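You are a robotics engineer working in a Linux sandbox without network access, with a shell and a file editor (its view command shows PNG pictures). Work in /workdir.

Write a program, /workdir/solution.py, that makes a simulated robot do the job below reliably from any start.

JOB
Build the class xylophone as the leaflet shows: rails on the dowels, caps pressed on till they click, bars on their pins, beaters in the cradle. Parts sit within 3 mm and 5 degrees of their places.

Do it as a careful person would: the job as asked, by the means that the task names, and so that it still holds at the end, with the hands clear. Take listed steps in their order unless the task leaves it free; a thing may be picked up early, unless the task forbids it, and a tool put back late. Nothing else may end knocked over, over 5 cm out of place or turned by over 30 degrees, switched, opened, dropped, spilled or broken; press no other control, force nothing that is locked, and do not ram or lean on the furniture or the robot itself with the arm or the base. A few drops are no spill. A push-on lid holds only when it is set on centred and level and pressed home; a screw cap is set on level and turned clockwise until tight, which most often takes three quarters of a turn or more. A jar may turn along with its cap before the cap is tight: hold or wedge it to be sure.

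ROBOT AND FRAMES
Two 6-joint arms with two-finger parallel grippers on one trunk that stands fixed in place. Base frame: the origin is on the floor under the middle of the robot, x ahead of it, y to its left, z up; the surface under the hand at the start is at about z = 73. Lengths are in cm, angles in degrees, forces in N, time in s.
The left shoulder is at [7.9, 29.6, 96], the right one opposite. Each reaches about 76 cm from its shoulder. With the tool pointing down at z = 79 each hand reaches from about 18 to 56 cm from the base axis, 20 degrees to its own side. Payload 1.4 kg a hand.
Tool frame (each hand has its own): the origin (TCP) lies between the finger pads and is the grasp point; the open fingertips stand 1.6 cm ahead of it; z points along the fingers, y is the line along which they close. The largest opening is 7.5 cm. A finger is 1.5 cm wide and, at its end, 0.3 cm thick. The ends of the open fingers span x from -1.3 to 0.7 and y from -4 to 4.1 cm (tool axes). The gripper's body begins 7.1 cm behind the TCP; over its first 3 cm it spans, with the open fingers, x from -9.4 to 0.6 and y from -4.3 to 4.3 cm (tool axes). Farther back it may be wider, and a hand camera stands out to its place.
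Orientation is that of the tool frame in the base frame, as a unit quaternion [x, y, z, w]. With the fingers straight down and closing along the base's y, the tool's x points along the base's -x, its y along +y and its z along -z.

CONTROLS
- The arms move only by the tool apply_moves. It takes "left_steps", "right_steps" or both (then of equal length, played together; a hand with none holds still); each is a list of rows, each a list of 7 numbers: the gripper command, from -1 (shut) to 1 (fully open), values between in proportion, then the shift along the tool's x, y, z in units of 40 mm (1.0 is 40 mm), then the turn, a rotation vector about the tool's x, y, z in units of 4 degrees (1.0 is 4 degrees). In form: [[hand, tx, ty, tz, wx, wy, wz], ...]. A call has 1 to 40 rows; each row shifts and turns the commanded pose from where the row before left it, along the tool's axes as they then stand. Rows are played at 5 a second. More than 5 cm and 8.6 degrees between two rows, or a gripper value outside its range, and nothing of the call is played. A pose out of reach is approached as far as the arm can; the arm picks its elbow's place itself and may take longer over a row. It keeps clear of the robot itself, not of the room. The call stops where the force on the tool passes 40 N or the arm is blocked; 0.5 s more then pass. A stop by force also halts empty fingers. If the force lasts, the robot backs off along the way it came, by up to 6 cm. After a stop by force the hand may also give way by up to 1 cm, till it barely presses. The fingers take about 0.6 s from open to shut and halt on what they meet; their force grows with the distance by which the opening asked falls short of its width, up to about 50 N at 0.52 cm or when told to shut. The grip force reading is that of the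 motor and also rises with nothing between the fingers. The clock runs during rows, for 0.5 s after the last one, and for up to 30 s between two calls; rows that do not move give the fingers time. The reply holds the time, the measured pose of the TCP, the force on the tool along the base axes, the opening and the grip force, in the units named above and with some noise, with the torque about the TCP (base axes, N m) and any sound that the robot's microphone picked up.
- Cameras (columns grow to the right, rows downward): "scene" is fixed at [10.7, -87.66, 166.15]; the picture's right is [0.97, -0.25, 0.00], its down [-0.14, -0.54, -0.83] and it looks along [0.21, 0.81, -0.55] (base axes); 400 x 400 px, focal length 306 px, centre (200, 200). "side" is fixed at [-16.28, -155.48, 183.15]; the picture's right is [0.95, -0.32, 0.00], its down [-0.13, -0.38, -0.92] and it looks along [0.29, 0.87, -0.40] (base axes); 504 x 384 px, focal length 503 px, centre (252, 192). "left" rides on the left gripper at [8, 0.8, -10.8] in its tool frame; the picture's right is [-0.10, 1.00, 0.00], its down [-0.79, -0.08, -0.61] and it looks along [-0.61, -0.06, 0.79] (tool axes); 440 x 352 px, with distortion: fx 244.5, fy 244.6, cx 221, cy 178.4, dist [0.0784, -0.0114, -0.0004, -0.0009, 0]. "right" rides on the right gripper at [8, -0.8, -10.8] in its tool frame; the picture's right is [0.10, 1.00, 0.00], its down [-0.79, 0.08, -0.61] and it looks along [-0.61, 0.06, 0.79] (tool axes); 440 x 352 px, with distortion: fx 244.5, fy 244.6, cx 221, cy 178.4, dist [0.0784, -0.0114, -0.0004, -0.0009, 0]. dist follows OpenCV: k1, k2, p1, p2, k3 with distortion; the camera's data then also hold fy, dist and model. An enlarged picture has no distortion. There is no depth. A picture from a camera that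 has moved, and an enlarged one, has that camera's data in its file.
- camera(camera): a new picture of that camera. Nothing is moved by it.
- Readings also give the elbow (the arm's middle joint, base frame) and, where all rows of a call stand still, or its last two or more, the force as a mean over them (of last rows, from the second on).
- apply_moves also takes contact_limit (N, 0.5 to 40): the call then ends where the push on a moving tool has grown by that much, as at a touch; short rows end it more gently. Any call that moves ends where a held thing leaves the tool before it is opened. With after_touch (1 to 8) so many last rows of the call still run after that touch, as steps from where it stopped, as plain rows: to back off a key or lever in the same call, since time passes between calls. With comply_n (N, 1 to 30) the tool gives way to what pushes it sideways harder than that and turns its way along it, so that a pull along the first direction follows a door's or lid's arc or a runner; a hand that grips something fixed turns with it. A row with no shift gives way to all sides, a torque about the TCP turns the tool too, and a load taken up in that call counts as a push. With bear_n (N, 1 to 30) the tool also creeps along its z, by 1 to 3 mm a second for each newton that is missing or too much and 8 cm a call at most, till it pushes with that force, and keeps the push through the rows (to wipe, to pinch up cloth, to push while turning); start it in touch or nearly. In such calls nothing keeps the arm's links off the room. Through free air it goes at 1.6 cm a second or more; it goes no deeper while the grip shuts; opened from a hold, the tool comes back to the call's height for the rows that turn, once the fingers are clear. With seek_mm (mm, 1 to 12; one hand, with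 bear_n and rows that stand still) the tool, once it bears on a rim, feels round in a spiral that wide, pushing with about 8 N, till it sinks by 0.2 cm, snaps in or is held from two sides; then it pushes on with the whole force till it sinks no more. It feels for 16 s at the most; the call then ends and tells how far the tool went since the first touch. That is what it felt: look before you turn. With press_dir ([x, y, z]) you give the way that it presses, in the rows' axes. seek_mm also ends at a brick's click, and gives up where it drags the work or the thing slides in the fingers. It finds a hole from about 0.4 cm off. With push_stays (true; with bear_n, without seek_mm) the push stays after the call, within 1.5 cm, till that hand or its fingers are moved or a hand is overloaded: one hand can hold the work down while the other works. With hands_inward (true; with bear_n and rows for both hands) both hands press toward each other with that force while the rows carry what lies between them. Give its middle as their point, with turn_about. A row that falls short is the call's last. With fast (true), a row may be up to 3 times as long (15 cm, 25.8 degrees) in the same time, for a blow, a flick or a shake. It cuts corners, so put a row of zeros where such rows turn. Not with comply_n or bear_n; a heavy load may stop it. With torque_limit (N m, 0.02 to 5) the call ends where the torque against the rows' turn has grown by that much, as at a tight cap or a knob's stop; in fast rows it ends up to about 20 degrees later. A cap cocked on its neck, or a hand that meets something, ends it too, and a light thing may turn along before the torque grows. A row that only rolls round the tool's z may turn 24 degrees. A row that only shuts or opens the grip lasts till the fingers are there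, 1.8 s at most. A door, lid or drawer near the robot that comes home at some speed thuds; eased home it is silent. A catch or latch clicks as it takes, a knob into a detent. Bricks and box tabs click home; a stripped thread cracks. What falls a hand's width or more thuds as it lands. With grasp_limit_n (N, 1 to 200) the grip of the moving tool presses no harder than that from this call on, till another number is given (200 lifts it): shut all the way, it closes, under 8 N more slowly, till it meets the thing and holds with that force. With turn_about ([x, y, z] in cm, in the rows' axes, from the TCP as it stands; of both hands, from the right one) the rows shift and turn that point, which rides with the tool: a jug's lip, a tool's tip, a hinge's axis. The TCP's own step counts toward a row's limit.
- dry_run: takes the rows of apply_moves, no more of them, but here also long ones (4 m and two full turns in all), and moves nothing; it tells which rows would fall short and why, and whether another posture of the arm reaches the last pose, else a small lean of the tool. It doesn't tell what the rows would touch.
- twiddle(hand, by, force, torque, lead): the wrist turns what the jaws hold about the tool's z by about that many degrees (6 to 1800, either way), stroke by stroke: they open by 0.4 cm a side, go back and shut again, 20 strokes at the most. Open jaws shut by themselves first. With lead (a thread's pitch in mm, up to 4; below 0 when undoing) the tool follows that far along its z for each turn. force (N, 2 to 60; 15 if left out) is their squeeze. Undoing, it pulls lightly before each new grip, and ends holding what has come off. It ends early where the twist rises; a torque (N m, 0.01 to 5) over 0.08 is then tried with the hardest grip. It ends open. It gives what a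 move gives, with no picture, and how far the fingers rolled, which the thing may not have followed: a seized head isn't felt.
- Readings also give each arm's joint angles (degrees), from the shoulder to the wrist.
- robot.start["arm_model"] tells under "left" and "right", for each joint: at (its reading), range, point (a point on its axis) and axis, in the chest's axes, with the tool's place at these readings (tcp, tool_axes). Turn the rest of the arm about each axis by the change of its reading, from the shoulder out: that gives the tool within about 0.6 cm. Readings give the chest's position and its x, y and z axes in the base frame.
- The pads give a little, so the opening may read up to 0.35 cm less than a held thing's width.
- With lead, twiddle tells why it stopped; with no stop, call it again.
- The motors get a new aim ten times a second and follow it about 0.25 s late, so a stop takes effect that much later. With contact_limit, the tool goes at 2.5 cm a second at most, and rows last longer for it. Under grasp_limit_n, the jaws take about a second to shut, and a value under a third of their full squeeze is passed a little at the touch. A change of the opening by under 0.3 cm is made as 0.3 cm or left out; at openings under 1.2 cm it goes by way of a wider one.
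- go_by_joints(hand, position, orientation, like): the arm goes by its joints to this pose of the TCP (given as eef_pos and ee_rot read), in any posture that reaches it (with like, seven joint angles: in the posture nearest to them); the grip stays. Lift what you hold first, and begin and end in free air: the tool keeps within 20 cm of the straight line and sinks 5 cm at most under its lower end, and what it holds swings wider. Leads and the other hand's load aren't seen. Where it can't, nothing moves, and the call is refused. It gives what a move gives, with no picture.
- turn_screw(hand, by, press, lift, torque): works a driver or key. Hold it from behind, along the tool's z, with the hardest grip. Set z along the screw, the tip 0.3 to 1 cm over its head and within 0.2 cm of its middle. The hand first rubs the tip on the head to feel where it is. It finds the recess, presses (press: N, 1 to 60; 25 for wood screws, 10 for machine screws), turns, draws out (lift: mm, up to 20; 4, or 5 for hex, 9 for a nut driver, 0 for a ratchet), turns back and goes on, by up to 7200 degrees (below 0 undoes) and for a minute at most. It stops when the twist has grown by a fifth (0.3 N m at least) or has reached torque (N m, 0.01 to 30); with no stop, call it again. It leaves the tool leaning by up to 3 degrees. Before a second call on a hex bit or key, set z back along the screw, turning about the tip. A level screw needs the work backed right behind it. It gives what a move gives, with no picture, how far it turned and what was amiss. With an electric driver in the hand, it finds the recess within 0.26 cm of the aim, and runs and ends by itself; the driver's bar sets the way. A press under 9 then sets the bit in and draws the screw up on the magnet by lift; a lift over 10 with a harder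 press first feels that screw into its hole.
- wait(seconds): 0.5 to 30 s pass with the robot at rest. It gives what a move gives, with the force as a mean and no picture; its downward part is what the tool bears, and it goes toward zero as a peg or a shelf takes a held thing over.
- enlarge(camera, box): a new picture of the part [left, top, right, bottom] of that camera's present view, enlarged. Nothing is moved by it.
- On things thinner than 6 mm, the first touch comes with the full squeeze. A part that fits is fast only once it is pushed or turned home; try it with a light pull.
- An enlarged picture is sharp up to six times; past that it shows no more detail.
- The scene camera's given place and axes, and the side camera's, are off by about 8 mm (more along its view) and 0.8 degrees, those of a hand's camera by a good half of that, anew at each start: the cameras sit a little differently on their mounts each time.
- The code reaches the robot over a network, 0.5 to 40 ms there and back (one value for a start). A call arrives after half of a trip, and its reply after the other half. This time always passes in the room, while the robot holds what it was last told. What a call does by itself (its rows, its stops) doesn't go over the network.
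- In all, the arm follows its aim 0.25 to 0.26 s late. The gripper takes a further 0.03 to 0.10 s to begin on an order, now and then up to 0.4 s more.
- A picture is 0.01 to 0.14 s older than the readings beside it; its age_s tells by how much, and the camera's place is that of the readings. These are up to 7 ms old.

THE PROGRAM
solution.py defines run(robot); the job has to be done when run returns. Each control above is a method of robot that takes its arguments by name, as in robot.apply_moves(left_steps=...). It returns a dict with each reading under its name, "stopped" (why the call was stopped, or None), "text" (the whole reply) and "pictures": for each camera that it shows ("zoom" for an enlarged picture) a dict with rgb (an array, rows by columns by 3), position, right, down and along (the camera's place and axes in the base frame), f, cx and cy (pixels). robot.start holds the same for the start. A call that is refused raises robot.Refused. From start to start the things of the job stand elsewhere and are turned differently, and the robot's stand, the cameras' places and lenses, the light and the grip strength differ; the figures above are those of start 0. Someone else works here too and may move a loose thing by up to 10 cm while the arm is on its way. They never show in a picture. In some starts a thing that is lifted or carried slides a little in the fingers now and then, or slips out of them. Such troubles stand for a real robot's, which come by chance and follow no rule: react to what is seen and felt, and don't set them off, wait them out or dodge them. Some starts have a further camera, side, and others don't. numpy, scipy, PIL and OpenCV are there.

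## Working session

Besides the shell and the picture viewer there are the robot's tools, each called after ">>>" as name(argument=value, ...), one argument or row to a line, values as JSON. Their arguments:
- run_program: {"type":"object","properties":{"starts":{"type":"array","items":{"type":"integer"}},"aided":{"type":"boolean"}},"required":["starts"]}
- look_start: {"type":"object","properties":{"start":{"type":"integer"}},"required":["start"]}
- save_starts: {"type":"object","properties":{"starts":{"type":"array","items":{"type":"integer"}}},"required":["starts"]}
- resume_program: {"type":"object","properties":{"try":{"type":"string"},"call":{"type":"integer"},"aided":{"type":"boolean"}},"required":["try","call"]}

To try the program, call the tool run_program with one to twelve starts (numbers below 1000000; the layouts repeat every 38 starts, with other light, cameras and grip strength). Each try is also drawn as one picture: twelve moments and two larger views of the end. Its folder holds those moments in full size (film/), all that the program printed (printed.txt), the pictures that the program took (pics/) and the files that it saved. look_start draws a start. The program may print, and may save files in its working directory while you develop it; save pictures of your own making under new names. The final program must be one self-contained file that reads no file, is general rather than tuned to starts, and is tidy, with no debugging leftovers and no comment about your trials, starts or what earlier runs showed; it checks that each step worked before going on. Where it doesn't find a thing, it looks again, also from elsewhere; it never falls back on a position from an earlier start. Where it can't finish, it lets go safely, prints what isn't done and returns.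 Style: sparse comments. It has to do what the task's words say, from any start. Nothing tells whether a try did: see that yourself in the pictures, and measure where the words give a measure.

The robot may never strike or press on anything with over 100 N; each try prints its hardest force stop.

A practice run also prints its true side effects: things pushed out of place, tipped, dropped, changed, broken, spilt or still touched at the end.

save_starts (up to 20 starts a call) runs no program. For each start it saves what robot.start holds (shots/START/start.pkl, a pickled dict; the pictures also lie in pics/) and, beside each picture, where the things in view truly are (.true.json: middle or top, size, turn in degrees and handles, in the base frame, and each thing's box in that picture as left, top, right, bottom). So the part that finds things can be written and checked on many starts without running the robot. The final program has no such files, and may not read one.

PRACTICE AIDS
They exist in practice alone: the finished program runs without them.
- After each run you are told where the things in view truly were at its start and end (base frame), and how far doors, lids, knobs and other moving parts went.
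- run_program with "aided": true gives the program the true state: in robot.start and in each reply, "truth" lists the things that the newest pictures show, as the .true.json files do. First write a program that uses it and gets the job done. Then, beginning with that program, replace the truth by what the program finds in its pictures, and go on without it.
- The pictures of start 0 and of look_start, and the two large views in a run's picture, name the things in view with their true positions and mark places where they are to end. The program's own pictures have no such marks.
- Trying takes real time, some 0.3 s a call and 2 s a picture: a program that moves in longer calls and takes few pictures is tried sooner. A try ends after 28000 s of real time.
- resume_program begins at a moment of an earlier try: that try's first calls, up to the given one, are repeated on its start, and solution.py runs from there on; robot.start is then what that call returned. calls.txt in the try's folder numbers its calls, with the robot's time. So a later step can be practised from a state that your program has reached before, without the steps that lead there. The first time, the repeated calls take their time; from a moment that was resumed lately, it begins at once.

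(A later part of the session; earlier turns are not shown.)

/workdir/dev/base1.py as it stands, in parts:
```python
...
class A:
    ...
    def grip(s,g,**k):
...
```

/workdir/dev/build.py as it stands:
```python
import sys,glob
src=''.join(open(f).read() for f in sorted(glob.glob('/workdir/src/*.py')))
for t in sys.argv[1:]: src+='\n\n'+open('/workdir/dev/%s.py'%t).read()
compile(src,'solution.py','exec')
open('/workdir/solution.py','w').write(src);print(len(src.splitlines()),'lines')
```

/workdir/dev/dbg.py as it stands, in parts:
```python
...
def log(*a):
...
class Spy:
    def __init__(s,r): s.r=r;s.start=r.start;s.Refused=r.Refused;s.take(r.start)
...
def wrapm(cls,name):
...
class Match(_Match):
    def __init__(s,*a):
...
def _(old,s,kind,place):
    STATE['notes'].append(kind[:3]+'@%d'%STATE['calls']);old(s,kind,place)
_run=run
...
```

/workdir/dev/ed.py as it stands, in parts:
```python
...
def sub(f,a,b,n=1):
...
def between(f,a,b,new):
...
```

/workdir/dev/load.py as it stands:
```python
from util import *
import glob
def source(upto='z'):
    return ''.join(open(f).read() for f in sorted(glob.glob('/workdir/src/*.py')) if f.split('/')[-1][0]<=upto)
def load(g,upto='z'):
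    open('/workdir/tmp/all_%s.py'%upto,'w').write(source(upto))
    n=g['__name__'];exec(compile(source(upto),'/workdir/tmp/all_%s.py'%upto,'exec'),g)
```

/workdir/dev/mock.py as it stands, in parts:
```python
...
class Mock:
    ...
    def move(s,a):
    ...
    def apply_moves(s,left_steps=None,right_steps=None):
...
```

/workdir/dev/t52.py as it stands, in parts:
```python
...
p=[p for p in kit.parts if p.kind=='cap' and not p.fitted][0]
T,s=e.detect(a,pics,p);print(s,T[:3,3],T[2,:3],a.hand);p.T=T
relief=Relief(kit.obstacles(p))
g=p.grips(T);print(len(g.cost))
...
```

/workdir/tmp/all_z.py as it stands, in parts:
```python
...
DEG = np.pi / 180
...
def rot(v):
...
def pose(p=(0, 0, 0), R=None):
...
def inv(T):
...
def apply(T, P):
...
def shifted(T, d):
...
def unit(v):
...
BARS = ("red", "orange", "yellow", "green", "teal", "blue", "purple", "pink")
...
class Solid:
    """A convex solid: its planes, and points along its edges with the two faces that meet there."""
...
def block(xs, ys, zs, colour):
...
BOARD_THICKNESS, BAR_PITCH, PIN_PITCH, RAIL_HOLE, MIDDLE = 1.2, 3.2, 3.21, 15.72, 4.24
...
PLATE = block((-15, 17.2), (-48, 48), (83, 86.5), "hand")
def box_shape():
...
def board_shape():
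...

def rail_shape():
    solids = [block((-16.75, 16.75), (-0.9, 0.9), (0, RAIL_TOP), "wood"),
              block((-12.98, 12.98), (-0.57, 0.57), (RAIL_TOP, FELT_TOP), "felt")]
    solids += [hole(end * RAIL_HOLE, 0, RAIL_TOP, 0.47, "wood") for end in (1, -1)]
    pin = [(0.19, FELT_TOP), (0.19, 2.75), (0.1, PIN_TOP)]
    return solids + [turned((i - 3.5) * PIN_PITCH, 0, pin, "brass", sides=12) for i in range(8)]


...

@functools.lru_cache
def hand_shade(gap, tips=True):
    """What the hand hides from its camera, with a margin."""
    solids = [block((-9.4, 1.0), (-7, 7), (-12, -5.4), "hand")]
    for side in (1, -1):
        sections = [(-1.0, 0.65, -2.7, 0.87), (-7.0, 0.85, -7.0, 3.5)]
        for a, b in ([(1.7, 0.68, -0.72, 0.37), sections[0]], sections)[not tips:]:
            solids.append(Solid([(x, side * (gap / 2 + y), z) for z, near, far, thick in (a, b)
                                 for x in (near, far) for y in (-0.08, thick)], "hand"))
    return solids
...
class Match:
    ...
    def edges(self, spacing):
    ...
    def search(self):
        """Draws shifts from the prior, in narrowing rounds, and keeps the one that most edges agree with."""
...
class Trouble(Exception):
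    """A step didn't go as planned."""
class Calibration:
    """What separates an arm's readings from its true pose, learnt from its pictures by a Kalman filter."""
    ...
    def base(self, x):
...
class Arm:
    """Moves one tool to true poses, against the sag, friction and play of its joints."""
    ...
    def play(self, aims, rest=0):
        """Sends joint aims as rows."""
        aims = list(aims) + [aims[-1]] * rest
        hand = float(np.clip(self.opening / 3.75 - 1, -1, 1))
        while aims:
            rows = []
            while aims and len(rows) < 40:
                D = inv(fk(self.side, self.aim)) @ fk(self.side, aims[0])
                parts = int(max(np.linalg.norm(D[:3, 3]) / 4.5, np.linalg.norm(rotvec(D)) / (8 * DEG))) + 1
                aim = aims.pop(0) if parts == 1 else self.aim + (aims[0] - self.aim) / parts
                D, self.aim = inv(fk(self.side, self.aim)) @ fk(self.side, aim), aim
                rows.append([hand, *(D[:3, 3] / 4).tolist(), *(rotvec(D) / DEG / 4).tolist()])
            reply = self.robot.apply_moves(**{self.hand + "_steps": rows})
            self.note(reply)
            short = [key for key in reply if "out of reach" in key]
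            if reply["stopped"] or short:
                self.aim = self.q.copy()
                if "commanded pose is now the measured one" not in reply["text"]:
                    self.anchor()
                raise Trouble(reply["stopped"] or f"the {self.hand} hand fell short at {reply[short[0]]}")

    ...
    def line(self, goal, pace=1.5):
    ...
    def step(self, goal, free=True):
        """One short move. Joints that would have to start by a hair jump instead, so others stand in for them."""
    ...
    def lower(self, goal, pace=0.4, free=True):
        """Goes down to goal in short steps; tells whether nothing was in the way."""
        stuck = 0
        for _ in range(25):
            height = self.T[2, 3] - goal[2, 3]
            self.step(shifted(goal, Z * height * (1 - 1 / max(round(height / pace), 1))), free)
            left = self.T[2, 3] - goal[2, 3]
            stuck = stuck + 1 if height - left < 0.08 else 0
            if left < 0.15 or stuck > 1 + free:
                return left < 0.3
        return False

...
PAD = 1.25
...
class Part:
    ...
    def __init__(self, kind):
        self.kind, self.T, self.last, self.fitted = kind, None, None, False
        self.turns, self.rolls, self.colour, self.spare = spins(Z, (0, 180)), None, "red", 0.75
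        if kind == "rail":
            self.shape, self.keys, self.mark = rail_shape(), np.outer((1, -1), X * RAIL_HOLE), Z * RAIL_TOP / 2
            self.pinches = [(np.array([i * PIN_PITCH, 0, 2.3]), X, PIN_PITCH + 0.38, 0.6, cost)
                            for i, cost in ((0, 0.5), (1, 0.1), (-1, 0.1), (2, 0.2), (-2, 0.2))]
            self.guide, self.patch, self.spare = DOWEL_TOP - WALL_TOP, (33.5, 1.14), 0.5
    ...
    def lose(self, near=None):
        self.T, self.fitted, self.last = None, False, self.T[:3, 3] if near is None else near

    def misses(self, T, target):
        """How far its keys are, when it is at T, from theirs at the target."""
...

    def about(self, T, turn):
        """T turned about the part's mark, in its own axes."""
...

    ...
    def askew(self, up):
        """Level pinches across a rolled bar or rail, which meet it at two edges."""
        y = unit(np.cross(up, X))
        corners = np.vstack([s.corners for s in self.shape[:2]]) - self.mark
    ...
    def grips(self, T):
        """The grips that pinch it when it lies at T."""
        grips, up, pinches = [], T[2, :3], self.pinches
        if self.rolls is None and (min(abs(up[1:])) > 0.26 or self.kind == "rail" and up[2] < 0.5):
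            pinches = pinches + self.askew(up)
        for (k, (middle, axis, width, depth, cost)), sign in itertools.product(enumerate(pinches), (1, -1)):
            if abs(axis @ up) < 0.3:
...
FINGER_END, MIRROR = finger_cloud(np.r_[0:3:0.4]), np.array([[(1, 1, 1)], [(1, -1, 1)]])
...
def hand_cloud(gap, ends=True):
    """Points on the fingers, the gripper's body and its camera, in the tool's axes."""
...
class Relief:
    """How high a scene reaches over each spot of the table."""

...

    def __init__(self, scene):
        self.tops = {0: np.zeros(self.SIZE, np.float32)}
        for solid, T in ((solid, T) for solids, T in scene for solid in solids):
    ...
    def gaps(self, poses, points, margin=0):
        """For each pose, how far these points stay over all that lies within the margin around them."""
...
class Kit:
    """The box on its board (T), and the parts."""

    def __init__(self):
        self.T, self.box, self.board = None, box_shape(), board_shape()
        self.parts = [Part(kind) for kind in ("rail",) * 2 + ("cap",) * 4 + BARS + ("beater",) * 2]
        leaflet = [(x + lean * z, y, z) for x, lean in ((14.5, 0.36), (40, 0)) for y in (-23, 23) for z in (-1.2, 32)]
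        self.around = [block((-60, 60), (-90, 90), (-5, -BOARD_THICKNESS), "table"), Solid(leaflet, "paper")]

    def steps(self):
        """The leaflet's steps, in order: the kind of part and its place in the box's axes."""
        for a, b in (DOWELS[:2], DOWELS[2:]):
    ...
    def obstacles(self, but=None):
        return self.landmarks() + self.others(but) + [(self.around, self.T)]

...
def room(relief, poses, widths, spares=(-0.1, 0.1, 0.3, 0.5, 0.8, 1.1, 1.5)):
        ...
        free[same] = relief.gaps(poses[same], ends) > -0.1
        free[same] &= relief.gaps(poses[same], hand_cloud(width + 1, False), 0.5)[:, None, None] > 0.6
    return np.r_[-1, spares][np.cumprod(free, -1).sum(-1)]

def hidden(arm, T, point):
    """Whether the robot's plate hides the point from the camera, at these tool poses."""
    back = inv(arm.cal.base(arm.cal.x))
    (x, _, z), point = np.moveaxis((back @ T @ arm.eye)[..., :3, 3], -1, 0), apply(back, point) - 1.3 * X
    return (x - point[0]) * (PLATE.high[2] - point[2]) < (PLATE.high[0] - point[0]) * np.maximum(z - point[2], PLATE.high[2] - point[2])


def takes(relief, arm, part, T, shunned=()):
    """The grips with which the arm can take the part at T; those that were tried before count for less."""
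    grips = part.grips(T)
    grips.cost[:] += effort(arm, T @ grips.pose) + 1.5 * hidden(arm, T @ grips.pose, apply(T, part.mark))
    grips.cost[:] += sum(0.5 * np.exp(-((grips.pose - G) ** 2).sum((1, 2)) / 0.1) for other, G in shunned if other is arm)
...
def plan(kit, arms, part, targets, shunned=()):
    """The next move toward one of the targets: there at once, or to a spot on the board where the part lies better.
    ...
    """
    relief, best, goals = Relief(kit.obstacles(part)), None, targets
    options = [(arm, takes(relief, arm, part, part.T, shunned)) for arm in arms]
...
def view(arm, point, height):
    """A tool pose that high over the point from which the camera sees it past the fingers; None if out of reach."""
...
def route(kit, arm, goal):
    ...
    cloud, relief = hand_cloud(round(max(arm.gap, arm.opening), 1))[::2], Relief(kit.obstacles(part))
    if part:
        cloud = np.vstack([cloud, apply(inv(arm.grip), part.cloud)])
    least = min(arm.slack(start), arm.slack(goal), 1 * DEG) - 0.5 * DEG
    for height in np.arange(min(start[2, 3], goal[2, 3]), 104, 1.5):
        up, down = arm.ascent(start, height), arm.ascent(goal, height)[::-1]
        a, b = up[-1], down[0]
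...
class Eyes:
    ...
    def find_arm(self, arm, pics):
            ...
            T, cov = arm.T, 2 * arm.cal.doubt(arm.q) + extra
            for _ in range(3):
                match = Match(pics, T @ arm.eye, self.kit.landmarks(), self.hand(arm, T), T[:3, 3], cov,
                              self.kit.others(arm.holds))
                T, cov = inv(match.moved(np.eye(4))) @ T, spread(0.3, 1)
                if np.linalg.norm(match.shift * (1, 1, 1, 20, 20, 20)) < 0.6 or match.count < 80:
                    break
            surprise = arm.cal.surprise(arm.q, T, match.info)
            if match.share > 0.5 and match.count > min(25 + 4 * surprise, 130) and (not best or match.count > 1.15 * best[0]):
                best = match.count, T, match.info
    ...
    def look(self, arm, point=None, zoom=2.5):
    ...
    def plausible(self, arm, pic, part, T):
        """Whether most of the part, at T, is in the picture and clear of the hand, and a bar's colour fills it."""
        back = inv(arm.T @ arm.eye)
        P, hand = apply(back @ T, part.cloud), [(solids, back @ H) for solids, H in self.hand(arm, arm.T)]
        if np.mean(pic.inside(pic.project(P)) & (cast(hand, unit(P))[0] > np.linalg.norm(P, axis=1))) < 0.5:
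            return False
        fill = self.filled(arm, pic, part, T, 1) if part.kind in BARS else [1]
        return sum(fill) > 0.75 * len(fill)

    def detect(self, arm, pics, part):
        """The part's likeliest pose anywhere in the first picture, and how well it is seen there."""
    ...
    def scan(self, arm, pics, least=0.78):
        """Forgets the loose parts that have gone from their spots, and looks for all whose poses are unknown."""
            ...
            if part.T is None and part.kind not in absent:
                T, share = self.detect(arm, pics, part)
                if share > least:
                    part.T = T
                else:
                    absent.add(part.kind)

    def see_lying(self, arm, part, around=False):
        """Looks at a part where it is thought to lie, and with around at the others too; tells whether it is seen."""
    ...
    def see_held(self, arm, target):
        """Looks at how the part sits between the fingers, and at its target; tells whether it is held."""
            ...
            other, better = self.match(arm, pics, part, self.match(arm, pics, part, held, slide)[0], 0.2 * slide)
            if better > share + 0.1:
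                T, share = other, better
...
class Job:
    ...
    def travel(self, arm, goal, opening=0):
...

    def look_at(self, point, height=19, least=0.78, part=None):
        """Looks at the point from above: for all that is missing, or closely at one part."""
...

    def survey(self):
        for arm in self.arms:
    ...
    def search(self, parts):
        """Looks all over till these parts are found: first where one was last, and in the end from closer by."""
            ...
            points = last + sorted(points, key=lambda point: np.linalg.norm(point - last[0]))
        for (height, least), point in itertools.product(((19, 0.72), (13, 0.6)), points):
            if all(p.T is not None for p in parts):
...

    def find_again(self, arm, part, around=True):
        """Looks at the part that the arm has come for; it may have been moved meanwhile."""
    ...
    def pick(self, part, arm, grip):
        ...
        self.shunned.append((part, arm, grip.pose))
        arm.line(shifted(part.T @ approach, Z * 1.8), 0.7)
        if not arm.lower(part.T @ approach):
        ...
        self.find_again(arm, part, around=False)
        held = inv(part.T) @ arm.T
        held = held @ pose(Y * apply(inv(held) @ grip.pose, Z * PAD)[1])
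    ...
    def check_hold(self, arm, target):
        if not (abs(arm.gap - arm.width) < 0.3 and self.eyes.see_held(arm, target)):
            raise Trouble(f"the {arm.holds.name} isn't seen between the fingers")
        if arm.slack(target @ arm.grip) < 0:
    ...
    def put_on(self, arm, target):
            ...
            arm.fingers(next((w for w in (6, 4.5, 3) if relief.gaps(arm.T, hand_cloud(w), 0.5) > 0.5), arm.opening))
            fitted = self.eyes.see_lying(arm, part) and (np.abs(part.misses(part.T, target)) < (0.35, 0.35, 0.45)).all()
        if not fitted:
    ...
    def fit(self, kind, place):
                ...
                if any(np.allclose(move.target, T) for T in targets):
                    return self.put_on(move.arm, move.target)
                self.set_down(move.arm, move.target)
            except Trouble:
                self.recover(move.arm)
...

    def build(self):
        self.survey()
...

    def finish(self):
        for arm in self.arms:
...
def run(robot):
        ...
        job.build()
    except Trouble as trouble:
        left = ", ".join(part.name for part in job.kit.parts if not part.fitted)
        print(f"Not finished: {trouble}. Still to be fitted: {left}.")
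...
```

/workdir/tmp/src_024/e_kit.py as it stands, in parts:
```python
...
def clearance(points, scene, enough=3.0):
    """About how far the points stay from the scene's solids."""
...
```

```bash
cd /workdir/dev; cat > e.py <<'E'
from ed import *
sub('b_model','def rail_shape():','''@functools.lru_cache
def surroundings(leeway):
    """The table, and the space behind the board in which the leaflet stands."""
    leaflet = [(x + lean * z, side * (21 + leeway), z) for x, lean in ((16.5 - leeway, 0.36), (40, 0))
               for side in (1, -1) for z in (-BOARD_THICKNESS, 32)]
    return [block((-60, 60), (-90, 90), (-5, -BOARD_THICKNESS), "table"), Solid(leaflet, "paper")]


def rail_shape():''')
between('e_kit','        leaflet = [(x + lean','\n    def steps','')
sub('e_kit','self.T, self.box, self.board = None, box_shape(), board_shape()','self.T, self.box, self.board, self.leeway = None, box_shape(), board_shape(), 2')
sub('e_kit','[(self.around, self.T)]','[(surroundings(self.leeway), self.T)]')
sub('e_kit','self.kind, self.T, self.last, self.fitted = kind, None, None, False','self.kind, self.T, self.last, self.hint, self.fitted = kind, None, None, (0.5, None), False')
sub('e_kit','self.T, self.fitted, self.last = None, False, self.T[:3, 3] if near is None else near','''self.last = self.T[:3, 3] if near is None else near
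        self.T, self.hint, self.fitted = None, (0.5, None), False''')
between('f_plan','def hidden(arm','def takes','''def hidden(arm, T, point):
    """Whether the point is out of the camera's picture or behind the robot's plate, at these tool poses."""
    back = inv(arm.cal.base(arm.cal.x))
    right, down, ahead = np.moveaxis(inv(T @ arm.eye)[..., :3, :] @ np.r_[point, 1], -1, 0)
    (x, _, z), point = np.moveaxis((back @ T @ arm.eye)[..., :3, 3], -1, 0), apply(back, point) - 1.3 * X
    front, _, top = PLATE.high - point
    behind = (x - point[0]) * top < front * np.maximum(z - point[2], top)
    return behind | (np.abs(right) > 0.8 * ahead) | (down < -0.6 * ahead)


''')
sub('g_eyes','''        """Whether most of the part, at T, is in the picture and clear of the hand, and a bar's colour fills it."""
''','''        """Whether most of the part, at T, is in the picture and clear of the hand, and a bar's colour fills it.

        A red bar on its edge may just as well be the felt of a rail that is still missing.
        """
        if part.kind == "red" and abs(T[2, 2]) < 0.9 and any(p.T is None for p in self.kit.parts if p.kind == "rail"):
            return False
''')
sub('g_eyes','''                T, share = self.detect(arm, pics, part)
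                if share > least:
                    part.T = T
                else:
                    absent.add(part.kind)
''','''                T, sure = self.detect(arm, pics, part)
                if sure > least:
                    part.T = T
                else:
                    part.hint = max(part.hint, (sure, T), key=lambda hint: hint[0])
                    absent.add(part.kind)
''')
sub('g_eyes','if better > share + 0.1:','if better > share + (0.3 if part.kind == "beater" else 0.1):')
sub('h_job','''                if part:
                    self.eyes.see_lying(arm, part, around=True)
                else:
                    self.eyes.scan(arm, self.eyes.look(arm), least)
''','''                if part:
                    return self.eyes.see_lying(arm, part, around=True)
                self.eyes.scan(arm, self.eyes.look(arm), least)
        return False
''')
between('h_job','        for (height, least), point in itertools','    def find_again','''        for height, least in ((19, 0.72), (13, 0.6)):
            for point in points:
                if any(p.T is None for p in parts):
                    self.look_at(point, height, least)
            for part in parts:
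                if part.T is None and part.hint[1] is not None:
                    part.T = T = part.hint[1]
                    if not self.look_at(apply(T, part.mark), 17, part=part):
                        part.lose(T[:3, 3])
        for part in parts:
            part.last = None

''')
between('h_job','        arm.line(shifted(part.T @ approach, Z * 1.8)','        held = inv(part.T) @ arm.T','''        for _ in range(3):
            arm.line(shifted(part.T @ approach, Z * 1.8), 0.7)
            if not arm.lower(part.T @ approach):
                raise Trouble(f"the fingers don't get down around the {part.name}")
            self.find_again(arm, part, around=False)
            if np.linalg.norm(apply(arm.T, Z * PAD) - apply(part.T @ approach, Z * PAD)) < 0.45:
                break
''')
sub('h_job','''        if not (abs(arm.gap - arm.width) < 0.3 and self.eyes.see_held(arm, target)):
''','''        """A cap can't be made out against the box's dark inside, so its width between the fingers has to do."""
        if not (abs(arm.gap - arm.width) < 0.3 and (self.eyes.see_held(arm, target) or arm.holds.kind == "cap")):
''')
sub('h_job','''        for _ in range(3):
            self.search(parts +''','''        for self.kit.leeway in (2, 0, -1):
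            self.search(parts +''')
sub('d_arm','''            self.step(shifted(goal, Z * height * (1 - 1 / max(round(height / pace), 1))), free)
''','''            ahead = height / max(round(height / pace), 1) + 0.2 * stuck * free
            self.step(shifted(goal, Z * (height - ahead)), free)
''')
E
python3 e.py; cat ed.py; sed -i 's/^relief=Relief/kit.leeway=float(sys.argv[1]);relief=Relief/' t52.py; python3 t52.py 0 | tail -8;  python3 t52.py -1 | tail -2
```

```text
def path(f): return '/workdir/'+(f if '.' in f else 'src/%s.py'%f)
def sub(f,a,b,n=1):
    f=path(f);s=open(f).read();assert a in s,(f,a);open(f,'w').write(s.replace(a,b) if n==0 else s.replace(a,b,n))
def between(f,a,b,new):
    f=path(f);s=open(f).read();i=s.index(a);j=s.index(b,i) if b else len(s);open(f,'w').write(s[:i]+new+s[j:])
w 1.56 sq 1 cost 2.0 eff 2.5 room [-1. -1.] slack 26.3 24.8 [67.41 17.73 75.05] [ 0.66  0.15 -0.74] [-13.2   71.38 -37.69  15.6  -18.49 -41.6 ]
w 1.56 sq 1 cost 2.0 eff 4.6 room [-1. -1.] slack 25.7 24.5 [67.47 17.62 74.57] [ 0.66  0.15 -0.74] [-13.3   72.25 -38.32  15.39 -18.55 -41.68]
w 1.56 sq 1 cost 0.5 eff 4.6 room [-1. -1.] slack 24.0 22.6 [67.79 17.88 74.81] [ 0.66  0.15 -0.74] [-12.97  72.79 -40.01  16.44 -18.34 -41.41]
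w 1.56 sq 1 cost 1.5 eff inf room [-1. -1.] slack 16.1 15.5 [67.45 17.36 74.48] [ 0.66  0.39 -0.64] [-18.32  78.01 -47.86  19.94 -36.18 -34.83]
w 1.56 sq 1 cost 1.5 eff inf room [-1. -1.] slack 16.3 15.1 [67.45 17.36 74.98] [ 0.66  0.39 -0.64] [-18.32  77.38 -47.75  20.46 -36.18 -34.83]
w 1.56 sq 1 cost 2.0 eff 2.7 room [-1. -1.] slack 15.7 12.9 [67.48 17.78 75.1 ] [ 0.6   0.11 -0.79] [-12.05  75.51 -48.26  25.63 -14.41 -41.66]
7 0
[-0.21 -0.08 -0.58  1.32  1.22 -0.95] [-0.7   0.22 -0.14  0.   -0.01  0.01]
7 0
[-0.21 -0.08 -0.58  1.32  1.22 -0.95] [-0.7   0.22 -0.14  0.   -0.01  0.01]
```

```bash
cd /workdir/dev; cat >> t52.py <<'E'
for k in np.flatnonzero(np.isfinite(ef)):
    P=T@g.pose[k];c=hand_cloud(2.56,False);gp=relief.gaps(P,c[:,None],.5);f=((FINGER_END+Y*.7)*MIRROR).reshape(-1,3);gf=relief.gaps(P,f[:,None])
    print('body %.2f'%gp.min(),c[gp.argmin()],apply(inv(kit.T)@P,c[gp.argmin()]),'finger %.2f'%gf.min(),f[gf.argmin()],apply(inv(kit.T)@P,f[gf.argmin()]))
for q in kit.parts:
    if q.T is not None: print(q.kind,q.fitted,apply(inv(kit.T),q.T[:3,3]))
E
python3 t52.py 0 | tail -24
```

```text
[-0.21 -0.08 -0.58  1.32  1.22 -0.95] [-0.7   0.22 -0.14  0.   -0.01  0.01]
body -1.15 [ 9.71 -1.5  -9.09] [ 4.47 16.96  2.85] finger -0.01 [0.62 1.   1.6 ] [15.44 25.1  -1.21]
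body -2.30 [ 9.71 -1.5  -9.09] [ 4.46 16.59  1.7 ] finger -0.01 [0.62 1.   1.6 ] [15.49 25.13 -1.21]
body -0.90 [ 9.71 -1.5  -9.09] [ 4.1  16.82  3.1 ] finger 0.23 [0.62 1.   1.6 ] [15.06 24.95 -0.97]
body -2.06 [ 9.71 -1.5  -9.09] [ 4.08 16.45  1.94] finger 0.23 [0.62 1.   1.6 ] [15.11 24.98 -0.97]
body -3.28 [ 11.49   0.   -11.37] [ 0.9  16.01  0.72] finger 0.23 [0.62 1.   1.6 ] [15.16 25.01 -0.97]
body -1.39 [ 9.71 -1.5  -9.09] [ 4.16 16.71  2.61] finger -0.26 [0.62 1.   1.6 ] [15.13 24.84 -1.46]
body -2.54 [ 9.71 -1.5  -9.09] [ 4.14 16.34  1.46] finger -0.26 [0.62 1.   1.6 ] [15.18 24.87 -1.46]
rail True [0.23 0.   4.  ]
rail True [8.25 0.   4.  ]
cap True [ 9.23 15.7   5.15]
cap True [  7.28 -15.7    5.15]
cap True [-0.75 15.7   5.15]
cap False [16.85 24.97 -0.41]
red False [ -4.56 -26.65   0.  ]
orange False [ 2.84 30.52 -0.01]
yellow False [  2.93 -35.43   0.  ]
green False [ 2.78 20.77 -0.01]
teal False [  2.92 -20.68   0.02]
blue False [-15.53  33.    -0.01]
purple False [ -0.28 -30.92  -0.03]
pink False [ 2.78 25.65 -0.  ]
beater False [ 0.07 40.23  1.9 ]
beater False [  0.16 -40.18   1.92]
```

```bash
cd /workdir/dev; cat > e.py <<'E'
from ed import *
sub('e_kit','''        """Level pinches across a rolled bar or rail, which meet it at two edges."""
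''','''        """Level pinches that meet it at two edges: aslant on a cap that lies on its side, or across a rolled part."""
        if self.kind == "cap":
            return [(self.mark, rot(up * a * DEG) @ Z, 2.05, 0.5, 2) for a in (22, -22, 68, -68) if abs(up[2]) < 0.3]
        if self.kind == "beater" or min(abs(up[1:])) < 0.26 and (self.kind != "rail" or up[2] > 0.5):
            return []
''')
between('e_kit','        grips, up, pinches = [], T[2, :3], self.pinches','        for (k, (middle','''        grips, up = [], T[2, :3]
        pinches = self.pinches + self.askew(up)
''')
E
python3 e.py; cat >> t52.py <<'E'
b=Arm.__new__(Arm);b.side=-1;b.hand='right';b.cal=Calibration(-1);b.eye=a.eye
for lw in (2,0,-1):
    kit.leeway=lw;t0=time.time();m=plan(kit,[a,b],p,kit.T@list(kit.steps())[5][1]@p.turns)
    print(lw,'%.0fs'%(time.time()-t0),m and (m.cost,m.arm.hand,m.grip.width,m.grip.spares,(p.T@m.grip.pose)[:3,2],m.target[:3,3],m.target[2,:3]))
E
python3 t52.py 0 | grep -v "True\|False" | tail -14
```

```text
[-0.21 -0.08 -0.58  1.32  1.22 -0.95] [-0.7   0.22 -0.14  0.   -0.01  0.01]
body -1.15 [ 9.71 -1.5  -9.09] [ 4.47 16.96  2.85] finger -0.01 [0.62 1.   1.6 ] [15.44 25.1  -1.21]
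body -2.30 [ 9.71 -1.5  -9.09] [ 4.46 16.59  1.7 ] finger -0.01 [0.62 1.   1.6 ] [15.49 25.13 -1.21]
body -0.90 [ 9.71 -1.5  -9.09] [ 4.1  16.82  3.1 ] finger 0.23 [0.62 1.   1.6 ] [15.06 24.95 -0.97]
body -2.06 [ 9.71 -1.5  -9.09] [ 4.08 16.45  1.94] finger 0.23 [0.62 1.   1.6 ] [15.11 24.98 -0.97]
body -3.28 [ 11.49   0.   -11.37] [ 0.9  16.01  0.72] finger 0.23 [0.62 1.   1.6 ] [15.16 25.01 -0.97]
body -1.39 [ 9.71 -1.5  -9.09] [ 4.16 16.71  2.61] finger -0.26 [0.62 1.   1.6 ] [15.13 24.84 -1.46]
body -2.54 [ 9.71 -1.5  -9.09] [ 4.14 16.34  1.46] finger -0.26 [0.62 1.   1.6 ] [15.18 24.87 -1.46]
body -0.88 [ 9.71 -3.   -9.09] [ 3.12 30.87  0.2 ] finger 0.27 [0.62 1.   1.6 ] [16.62 25.48 -0.93]
body 0.32 [ 9.71  1.5  -9.09] [ 2.01 24.03  1.42] finger 0.27 [0.62 1.   1.6 ] [15.77 25.52 -0.93]
body -0.90 [ 9.71  1.5  -9.09] [ 1.92 24.02  0.2 ] finger 0.27 [0.62 1.   1.6 ] [15.83 25.53 -0.93]
2 9s None
0 9s None
-1 9s None
```

```bash
cd /workdir/dev; cat > e.py <<'E'
from ed import *
sub('e_kit','''            return [(self.mark, rot(up * a * DEG) @ Z, 2.05, 0.5, 2) for a in (22, -22, 68, -68) if abs(up[2]) < 0.3]
''','''            axes = [unit(rot(up * a * DEG) @ Z + up * slope) for a in (22, -22, 68, -68) for slope in (0, 0.24, -0.24)]
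            return [(self.mark, axis, 2.05, 0.4, 2) for axis in axes if abs(up[2]) < 0.3]
''')
E
python3 e.py; python3 t52.py 0 | grep -v "True\|False" | tail -20
```

```text
body -1.15 [ 9.71 -1.5  -9.09] [ 4.47 16.96  2.85] finger -0.01 [0.62 1.   1.6 ] [15.44 25.1  -1.21]
body -2.30 [ 9.71 -1.5  -9.09] [ 4.46 16.59  1.7 ] finger -0.01 [0.62 1.   1.6 ] [15.49 25.13 -1.21]
body -0.90 [ 9.71 -1.5  -9.09] [ 4.1  16.82  3.1 ] finger 0.23 [0.62 1.   1.6 ] [15.06 24.95 -0.97]
body -2.06 [ 9.71 -1.5  -9.09] [ 4.08 16.45  1.94] finger 0.23 [0.62 1.   1.6 ] [15.11 24.98 -0.97]
body -3.28 [ 11.49   0.   -11.37] [ 0.9  16.01  0.72] finger 0.23 [0.62 1.   1.6 ] [15.16 25.01 -0.97]
body -1.39 [ 9.71 -1.5  -9.09] [ 4.16 16.71  2.61] finger -0.26 [0.62 1.   1.6 ] [15.13 24.84 -1.46]
body -2.54 [ 9.71 -1.5  -9.09] [ 4.14 16.34  1.46] finger -0.26 [0.62 1.   1.6 ] [15.18 24.87 -1.46]
body -0.78 [ 9.71 -3.   -9.09] [ 3.12 30.87  0.3 ] finger 0.37 [0.62 1.   1.6 ] [16.62 25.48 -0.83]
body 0.84 [ 9.71 -3.   -9.09] [ 2.95 30.18  1.93] finger 0.15 [ 0.62 -1.    1.6 ] [15.38 24.06 -1.05]
body -0.32 [ 9.71 -3.   -9.09] [ 2.97 30.52  0.77] finger 0.15 [ 0.62 -1.    1.6 ] [15.43 24.03 -1.05]
body -1.50 [ 9.71 -3.   -9.09] [ 3.07 30.8  -0.42] finger 0.15 [ 0.62 -1.    1.6 ] [15.48 23.99 -1.05]
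body 0.42 [ 9.71  1.5  -9.09] [ 2.01 24.03  1.52] finger 0.37 [0.62 1.   1.6 ] [15.77 25.52 -0.83]
body -0.80 [ 9.71  1.5  -9.09] [ 1.92 24.02  0.3 ] finger 0.37 [0.62 1.   1.6 ] [15.83 25.53 -0.83]
body 0.83 [ 9.71  3.   -9.09] [ 1.9  26.18  1.93] finger 0.15 [0.62 1.   1.6 ] [15.73 25.39 -1.05]
body -0.33 [ 9.71  3.   -9.09] [ 1.74 25.88  0.77] finger 0.15 [0.62 1.   1.6 ] [15.79 25.4  -1.05]
body -1.52 [ 9.71  3.   -9.09] [ 1.69 25.58 -0.42] finger 0.15 [0.62 1.   1.6 ] [15.85 25.41 -1.05]
body -1.51 [ 9.71 -3.   -9.09] [ 2.58 19.48 -0.42] finger 0.15 [ 0.62 -1.    1.6 ] [16.1  23.68 -1.05]
2 10s None
0 5s (np.float64(13.51794569526244), 'left', np.float64(2.05), array([0.75, 0.25]), array([ 0.57, -0.2 , -0.8 ]), array([44.43, 17.38, 74.98]), array([1., 0., 0.]))
-1 6s (np.float64(13.51794569526244), 'left', np.float64(2.05), array([0.75, 0.25]), array([ 0.57, -0.2 , -0.8 ]), array([44.43, 17.38, 74.98]), array([1., 0., 0.]))
```

```bash
cd /workdir/dev; cat > e.py <<'E'
from ed import *
sub('e_kit','''    """How high a scene reaches over each spot of the table."""''','''    """How high a scene reaches over each spot of the table; the hand is to pass it by the clearance."""''')
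sub('e_kit','''    def __init__(self, scene):
        self.tops = {0: np.zeros(self.SIZE, np.float32)}''','''    def __init__(self, scene, clearance=0.6):
        self.tops, self.clearance = {0: np.zeros(self.SIZE, np.float32)}, clearance''')
sub('f_plan','[:, None, None] > 0.6','[:, None, None] > relief.clearance')
sub('f_plan','relief, best, goals = Relief(kit.obstacles(part)), None, targets','relief, best, goals = Relief(kit.obstacles(part), 0.3 * kit.leeway), None, targets')
sub('h_job','in (2, 0, -1):','in (2, 1, 0):')
sub('e_kit','''    def about(self, T, turn):''','''    def seated(self, target):
        return (np.abs(self.misses(self.T, target)) < (0.35, 0.22 if self.kind == "beater" else 0.35, 0.45)).all()

    def about(self, T, turn):''')
sub('h_job','fitted = self.eyes.see_lying(arm, part) and (np.abs(part.misses(part.T, target)) < (0.35, 0.35, 0.45)).all()','fitted = self.eyes.see_lying(arm, part) and part.seated(target)')
between('h_job','    def look_at(self','    def survey','''    def camera_over(self, point, height):
        """Brings a camera over the point; returns its arm, or None if it doesn't get there."""
        arm = self.arms[int(point[1] < self.kit.T[1, 3])]
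        goal = view(arm, point, height)
        if goal is not None:
            with contextlib.suppress(Trouble):
                self.travel(arm, goal, 7.5)
                return arm
        return None

    def look_at(self, point, height=19, least=0.78):
        arm = self.camera_over(point, height)
        if arm:
            self.eyes.scan(arm, self.eyes.look(arm), least)

    def look_for(self, part, height, aside=0, around=True):
        arm = self.camera_over(apply(part.T, part.mark) + aside, height)
        return arm is not None and self.eyes.see_lying(arm, part, around)

    def read_letters(self, part):
        """Looks at a bar that stands on its edge from both sides, to tell its top from its underside."""
        for side in (1, -1):
            if part.kind in BARS and part.T is not None and abs(part.T[2, 1]) > 0.7:
                self.look_for(part, 14, side * 11 * unit(part.T[:3, 2] * (1, 1, 0)))

''')
sub('h_job','if not self.look_at(apply(T, part.mark), 17, part=part):','if not self.look_for(part, 17):')
sub('h_job','''                    return self.put_on(move.arm, move.target)
''','''                    self.put_on(move.arm, move.target)
                    return part
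''')
between('h_job','    def build(self)','    def finish','''    def stays(self, part):
        """Looks at a fitted part once more; if two views both have it off its place, it counts as loose again."""
        target = part.T
        for height in (15, 18):
            part.T = target
            if self.look_for(part, height, around=False) and part.seated(target):
                part.T = target
                return True
        part.fitted = False
        return False

    def build(self):
        self.survey()
        self.search(self.kit.parts)
        for part, place in [(self.fit(kind, place), place) for kind, place in self.kit.steps()]:
            if not (part.firm or self.stays(part)):
                self.fit(part.kind, place)

''')
sub('h_job','''    except Trouble as trouble:
        left''','''    except Exception as trouble:
        left''')
sub('d_arm','''            reply = self.robot.apply_moves(**{self.hand + "_steps": rows})
''','''            reply = self.robot.apply_moves(**{self.hand + "_steps": rows})
''')
sub('dev/dbg.py','''STATE['notes'].append(kind[:3]+'@%d'%STATE['calls']);old(s,kind,place)''','''STATE['notes'].append(kind[:3]+'@%d'%STATE['calls']);return old(s,kind,place)
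@wrapm(Job,'stays')
def _(old,s,part):
    log('STAYS?',part.kind);r=old(s,part)
    if not r: STATE['notes'].append('OFF '+part.kind)
    return r
@wrapm(Job,'build')
def _(old,s):
    try: old(s)
    except Trouble: raise
    except Exception: print('CRASH',traceback.format_exc(-1)[-330:]);log(traceback.format_exc());raise''')
E
python3 e.py; cat mock.py | head -120
```

```text
"""offline smoke test: python3 mock.py LAYOUT [setup-code]; runs /workdir/solution.py (built with dbg) in tmp/mockK"""
import sys,os,pickle,time,traceback
os.environ['OMP_NUM_THREADS']='1'
sys.path.insert(0,'/workdir/dev')
from load import *
from truth import truth
from fake import kit_from
load(globals(),'f')
def grad(P,ax):
    a=np.roll(P,-1,ax)-P;b=np.roll(a,1,ax);return np.where(((a*a).sum(-1)<(b*b).sum(-1))[...,None],a,b)
class Mock:
    class Refused(Exception): pass
    def __init__(s,k):
        s.start=pickle.load(open(f'/workdir/shots/{k}/start.pkl','rb'));s.kit=kit_from(globals(),truth(k));s.t=0;s.A={};rng=np.random.default_rng(k);s.hook=None;s.heard=''
        free=iter([(-9,25),(-12,-27),(-14,33)])
        for p in s.kit.parts:
            if p.T is None: p.T=s.kit.T@flat(*next(free),0)
        for p in s.kit.parts:
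            if p.kind in BARS: p.shape=p.shape+[block((e*(p.patch[0]/2-1.35)-.5,e*(p.patch[0]/2-1.35)+.5),ys,(1.09,1.103),'black' if p.kind=='yellow' else 'paper') for e in(1,-1) for ys in((-.5,-.25),(.25,.5))]
            if p.kind=='beater': p.shape[0].rgb=p.shape[0].rgb*.8
        s.places=[(kind,s.kit.T@T) for kind,T in s.kit.steps()]
        for h in('left','right'):
            a=Arm.__new__(Arm);a.hand=h;a.side=1 if h=='left' else -1;a.q=None;a.clicked=False;a.cal=Calibration(a.side);a.note(s.start)
            a.cal.x[:6]=rng.normal(size=6)*1.2*DEG;a.cmd=fk(a.side,a.q);a.lens=s.start['pictures'][h];a.mount=inv(a.cmd)@Picture(a.lens).read;a.holds=None;s.A[h]=a
    def reply(s):
        r=dict(stopped=None,text='',time=s.t,pictures={})
        if s.heard: r['heard']=s.heard;s.heard=''
        for h,a in s.A.items():
            T=fk(a.side,a.q);an=a.q/DEG*np.where((0,1,1,1,0,0),1,-a.side)+(0,0,90,0,90,0)
            r.update({h+'_eef_pos':T[:3,3].round(2).tolist(),h+'_ee_rot':Rotation.from_matrix(T[:3,:3]).as_quat().round(3).tolist(),h+'_ft_force':[0,0,0],h+'_moment':[0,0,0],h+'_finger_gap':a.gap,h+'_joint angles':np.insert(an,2,0).round(1).tolist()})
        return r
    def place(s,p,T):
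        for kind,P in s.places:
            if kind==p.kind:
                for G in P@p.turns:
                    m=p.misses(T,G)
                    if np.abs(m[:,:2]).max()<.4 and np.abs(m[:,2]).max()<p.guide and (p.kind!='cap' or T[2,2]>.9): return G
    def depth(s,a,q):
        p=a.holds;T=a.cal.tool(q)@inv(a.grip);G=s.place(p,T)
        return G[2,3]-T[2,3] if G is not None else -np.percentile(s.relief.gaps(T,p.cloud[:,None]),1)
    def move(s,a):
        aim=ik(a.side,a.cmd)
        if slack(a.side,aim)<-3*DEG: print('MOCK out of reach',a.hand,aim/DEG)
        q=np.clip(a.q,aim-Arm.LAGS[1],aim-Arm.LAGS[0]);p=a.holds
        if p and s.depth(a,q)>max(0,s.depth(a,a.q))+1e-3:
            d=s.depth(a,q)
            if d>.6 and a.cal.tool(q)[2,3]>a.T[2,3]-.2: print('MOCK bump',p.kind,a.T[:3,3])
            if p.kind=='cap' and d>1.2 and not p.fitted and s.place(p,a.T@inv(a.grip)) is not None: p.fitted=True;s.heard='snap'
            q=a.cal.joints(shifted(a.T,-Z*max(0,-s.depth(a,a.q)))) if s.depth(a,a.q)<-.05 else a.q
        a.q=q
        if p: p.T=a.T@inv(a.grip)
        elif s.relief.gaps(a.T,hand_cloud(round(a.gap,1)))<-.3 and a.T[2,3]>82: print('MOCK hand hits',a.hand,a.T[:3,3])
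        if s.hook: s.hook(s,a)
    def jaws(s,a,o):
        if a.holds:
            if o>a.gap+.15:
                p=a.holds;a.holds=None;G=s.place(p,p.T);a.gap=o
                if G is not None: p.T=shifted(G,np.r_[.3*(p.T-G)[:2,3],0])
                else:
                    tl=p.tilt(p.T)
                    if p.kind in BARS and abs(p.T[2,0])>.5: tl=unit(np.cross(Z*np.sign(p.T[2,2]),p.T[2,:3]))*np.arccos(abs(p.T[2,2]))
                    elif p.kind in BARS and abs(p.T[2,1])<.92: tl=unit(np.cross(Z*np.sign(p.T[2,2]),p.T[2,:3]))*np.arccos(abs(p.T[2,2]))
                    else: tl=unit(tl)*np.arcsin(np.linalg.norm(tl))
                    if np.linalg.norm(tl)>.1:
                        low=p.cloud[(p.cloud@p.T[2,:3]).argmin()];p.T=p.T@pose(low)@pose(R=rot(tl))@pose(-low);print('MOCK settles',p.kind,p.T[2,:3].round(2))
                    d=s.relief.gaps(p.T,p.cloud);p.T=shifted(p.T,-Z*d)
                    if d>.5: print('MOCK drop',p.kind,d)
                s.relief=Relief(s.kit.obstacles())
            return
        for p in s.kit.parts:
            P=apply(inv(a.T)@p.T,np.vstack([x.edges[:,0] for x in p.shape]));m=(P[:,0]<.6)&(P[:,0]>-.62-.75*(1.6-P[:,2]))&(P[:,2]>0)&(P[:,2]<1.7)&(np.abs(P[:,1])<a.gap/2+.1)
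            if m.any() and o<np.ptp(P[m,1])-.2 and np.ptp(P[m,1])>.5:
                p.T=a.T@pose(-Y*(P[m,1].max()+P[m,1].min())/2)@inv(a.T)@p.T;a.holds=p;a.grip=inv(p.T)@a.T;a.gap=np.ptp(P[m,1])-.1;s.relief=Relief(s.kit.obstacles(p));return
        a.gap=o
    def apply_moves(s,left_steps=None,right_steps=None):
        a=s.A['left' if left_steps else 'right'];rows=np.array(left_steps or right_steps);assert len(rows)<=40 and np.abs(rows[:,0]).max()<=1
        for r in rows:
            assert np.linalg.norm(r[1:4])<1.25 and np.linalg.norm(r[4:])<2.15
            s.jaws(a,(r[0]+1)*3.75);a.cmd=a.cmd@pose(r[1:4]*4,rot(r[4:]*4*DEG));s.move(a);s.t+=.2
        s.t+=.5;return s.reply()
    def go_by_joints(s,hand,position,orientation,like):
        a=s.A[hand];a.cmd=pose(position,Rotation.from_quat(orientation).as_matrix());s.move(a);return s.reply()
    def wait(s,seconds): s.t+=seconds;return s.reply()
    def enlarge(s,camera,box):
        a=s.A[camera];L=a.lens;k=440/(box[2]-box[0]);R=fk(a.side,a.q)@a.mount;C=a.T@a.mount
        d=dict(rgb=np.zeros((352,440,3),np.uint8),f=L['f']*k,cx=(L['cx']-box[0])*k,cy=(L['cy']-box[1])*k,position=R[:3,3].round(2),right=R[:3,0].round(4),down=R[:3,1].round(4),along=R[:3,2].round(4))
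        pic=Picture(d);v,u=np.mgrid[.5:352:2,.5:440:2];rays=pic.rays(np.c_[u.ravel(),v.ravel()]);g=round(a.gap,1)
        sc=s.kit.obstacles()+[(fingertips(g)+hand_shade(g,False),a.T),([block((-15,16.4),(-48,48),(83,86),'hand')],np.eye(4))]
        de,w=cast([(b,inv(C)@T) for b,T in sc],rays);rgb=np.array([x.rgb for b,_ in sc for x in b]+[(120,120,120)])[w].reshape(176,220,3)
        P=apply(C,rays*np.minimum(de,500)[:,None]).reshape(176,220,3);n=np.abs(unit(np.cross(grad(P,0),grad(P,1))))
        d['rgb']=cv2.resize((rgb*(n@(.62,.72,1)/n.sum(-1).clip(.1))[...,None]).clip(0,255).astype(np.uint8),(440,352),interpolation=cv2.INTER_LINEAR)
        return dict(stopped=None,text='',pictures=dict(zoom=d))
if __name__=='__main__':
    k=int(sys.argv[1]);m=Mock(k);kit=m.kit
    def put(i,x,y,yaw,axis=X,deg=0,z=0):
        p=kit.parts[i];p.T=kit.T@flat(x,y,z,yaw*DEG)@p.lying(pose(R=rot(axis*deg*DEG)))
    if len(sys.argv)>2: exec(sys.argv[2])
    m.relief=Relief(kit.obstacles());d='/workdir/tmp/mock%d'%k;os.system('rm -rf %s;mkdir -p %s'%(d,d));os.chdir(d)
    import runpy
    runpy.run_path('/workdir/solution.py')['run'](m)
    print('not in place:',[p.kind for p in kit.parts if m.place(p,p.T) is None])
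```

```bash
cd /workdir/dev; cat > e.py <<'E'
from ed import *
sub('h_job','''        for self.kit.leeway in (2, 1, 0):
''','''        for leeway in (2, 1, 0):
            self.kit.leeway = leeway
''')
sub('e_kit','''    """The box on its board (T), and the parts."""''','''    """The box on its board (T), and the parts. leeway scales the margins that are kept from what stands around."""''')
E
python3 e.py; python3 build.py dbg; (timeout 560 python3 mock.py 27 "put(5,16.8,25,30.8,Y,90,-1.2)" > ../tmp/m1.txt 2>&1 &) ; timeout 560 python3 mock.py 3 > ../tmp/m2.txt 2>&1; sleep 60; cat ../tmp/m1.txt ../tmp/m2.txt | cut -c1-900
```

```text
1968 lines
MOCK hand hits right [ 51.6  -12.1   82.26]
MOCK hand hits right [45.94 -7.79 82.07]
rai@53 rai@99 cap@144 cap@186 cap@227 cap@270 [278 cap has moved] red@321 ora@366 yel@411 gre@456 tea@502 blu@547 pur@591 pin@635 set0 bea@709 bea@752 | looks 6 real 103
not in place: []
```

```bash
cd /workdir; sleep 120; cat tmp/m1.txt | cut -c1-900; grep -v "step z\|bear\|fingers [0-9]\|reg " tmp/mock27/log.txt | tail -5 | cut -c1-200;  grep -A14 "PICK cap" tmp/mock27/log.txt | grep -v "step z\|bear\|fingers [0-9]\|reg " | tail -32 | cut -c1-200; grep -B3 -A3 "has moved" tmp/mock3/log.txt | cut -c1-200; grep -A30 "STAYS" tmp/mock3/log.txt | grep "see lying\|STAYS" | head -22 | cut -c1-160
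```

```text
MOCK hand hits right [ 60.85 -22.05  82.06]
MOCK settles cap [0. 0. 1.]
Not finished: the cap can't be taken where it lies. Still to be fitted: cap, red bar, orange bar, yellow bar, green bar, teal bar, blue bar, purple bar, pink bar, beater, beater.
rai@207 rai@254 cap@300 cap@499 cap@699 lose cap cap@1045 lose cap lose cap lose cap [1067 cap can't be taken where it lies] | looks 172 real 204
not in place: ['cap', 'cap', 'red', 'orange', 'yellow', 'green', 'teal', 'blue', 'purple', 'pink', 'beater', 'beater']
[1062 1416] LOOK [16.32 24.72  0.  ] 19 0.72
[1067 1417]   detect cap 1.10 box [16.31 24.69 -0.42] up [1. 0. 0.] 
[1067 1417]    missing []
[1067 1417] LOSE cap
[1067 1417] TROUBLE the cap can't be taken where it lies
[459 603] PICK cap left at [46.01 16.51 74.19] up [-0.  0.  1.] pitch 35 yaw 68 cost 3.2 open 1.6+1.5 to [62.23  9.2  79.35] up [0. 0. 1.] cpu 27
[465 609]   see lying cap 1 [1.0]  [-0.02 -0.02  0.01] [ 0.    0.02 -0.  ] box [-7.02 22.99  0.01] tilt 0.0 
[473 614]   see lying cap 1 [1.0]  [ 0.01 -0.03  0.01] [ 0.   -0.07  0.  ] box [-7.01 22.95  0.02] tilt 0.1 
[475 616] PUT cap [ 9.23 15.7   5.15]
[480 623]   see held cap 1 [1.0] [ 0.02 -0.01 -0.01] [0.08 0.21 0.  ] box [ 9.36 15.97  8.19] tilt 0.2
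--
[659 895] PICK cap right at [ 44.6  -42.98  74.19] up [-0. -0.  1.] pitch 25 yaw -113 cost 1.3 open 1.6+1.5 to [ 60.28 -22.2   79.35] up [0. 0. 1.] cpu 25
[666 906]   see lying cap 1 [1.0]  [-0.07  0.06  0.02] [0.05 0.08 0.  ] box [ -8.47 -36.42   0.01] tilt 0.1 
[675 911]   see lying cap 1 [1.0]  [0.02 0.13 0.03] [-0.02 -0.05 -0.  ] box [ -8.45 -36.29   0.05] tilt 0.0 
[677 914] PUT cap [  7.28 -15.7    5.15]
[682 922]   see held cap 1 [1.0] [0.01 0.   0.  ] [ 0.04  0.09 -0.  ] box [  7.26 -15.57   8.15] tilt 0.1
--
[1005 1362] PICK cap left at [69.08 17.99 72.98] up [0. 0. 1.] pitch 40 yaw -11 cost 5.2 open 1.6+1.5 to [52.25  9.2  79.35] up [0. 0. 1.] cpu 49
[1013 1371]   detect cap 0.93 box [16.07 24.51 -1.2 ] up [-0. -0.  1.] 
[1013 1371]   see lying cap 1 [0.66]  [-0.01  0.01  0.02] [  0.03  -0.02 -16.27] box [16.07 24.51 -1.2 ] tilt 0.0 
[1021 1376]   see lying cap 1 [0.75]  [ 0.   -0.07 -0.01] [0.02 0.03 0.  ] box [16.08 24.44 -1.21] tilt 0.0 
[1023 1378] PUT cap [-0.75 15.7   5.15]
[1028 1384]   see held cap 1 [1.0] [ 0.01 -0.01 -0.  ] [-0.03 -0.06 -0.  ] box [-0.81 15.62  8.17] tilt 0.1
[277 227]   reg r OK 0.80/56 [0.1  0.   0.01] [-0.   -0.26  0.04] sd [0.03 0.05 0.03]
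[278 227]   detect cap 1.15 box [ -9.17 -32.6    0.04] up [ 0. -0.  1.] 
[278 227]   see lying cap 1 [0.82]  [-0.31  0.7  -0.75] [  50.56 -116.39 -126.95] box [ -9.17 -32.6    0.04] tilt 0.0 
[278 227] TROUBLE the cap has moved
[279 228]   fingers 3.36 -> 3.36
[280 230] PICK cap right at [ 30.83 -39.6   74.24] up [-0.  0.  1.] pitch 10 yaw -81 cost 0.1 open 1.6+1.3 to [ 41.2  -22.7   79.35] up [0. 0. 1.] cpu 0
[281 231]   fingers 2.86 -> 2.86
[795 659] STAYS? red
[802 670]   see lying red 1 [0.91]  [ 0.01 -0.   -0.  ] [-0.06 -0.13  0.04] box [ 4.25 11.2   5.42] tilt 0.1 
[802 670] STAYS? orange
[807 672]   see lying orange 1 [0.94]  [ 0.01 -0.01  0.01] [-0.08 -0.18  0.03] box [4.25 7.99 5.43] tilt 0.2 
[807 672] STAYS? yellow
[812 674]   see lying yellow 1 [0.97]  [0.01 0.   0.01] [-0.05 -0.17  0.  ] box [4.25 4.8  5.43] tilt 0.2 
[812 674] STAYS? green
[817 676]   see lying green 1 [0.93]  [ 0.02 -0.01  0.  ] [-0.   -0.15  0.  ] box [4.26 1.59 5.42] tilt 0.2 
[817 676] STAYS? teal
[824 687]   see lying teal 1 [0.99]  [ 0.02 -0.01 -0.  ] [ 0.03 -0.15 -0.03] box [ 4.26 -1.61  5.42] tilt 0.2 
[824 687] STAYS? blue
[829 689]   see lying blue 1 [0.97]  [0.02 0.01 0.01] [ 0.05 -0.16 -0.02] box [ 4.26 -4.79  5.43] tilt 0.2 
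[829 689] STAYS? purple
[834 691]   see lying purple 1 [0.94]  [-0.    0.01  0.02] [ 0.04 -0.12 -0.08] box [ 4.24 -7.99  5.44] tilt 0.1 
[834 691] STAYS? pink
[839 693]   see lying pink 1 [0.96]  [0.01 0.01 0.01] [-0.   -0.13 -0.01] box [  4.25 -11.19   5.43] tilt 0.1 
[839 693] STAYS? beater
[844 696]   see lying beater 1 [0.99]  [ 0.04 -0.01 -0.05] [-0.16  0.   -0.12] box [-5.94 -0.01  2.6 ] tilt 10.0 
[844 696] STAYS? beater
[849 698]   see lying beater 1 [0.99]  [ 0.04  0.01 -0.05] [ 0.07 -0.   -0.  ] box [-9.14  0.01  2.6 ] tilt 20.0 
```

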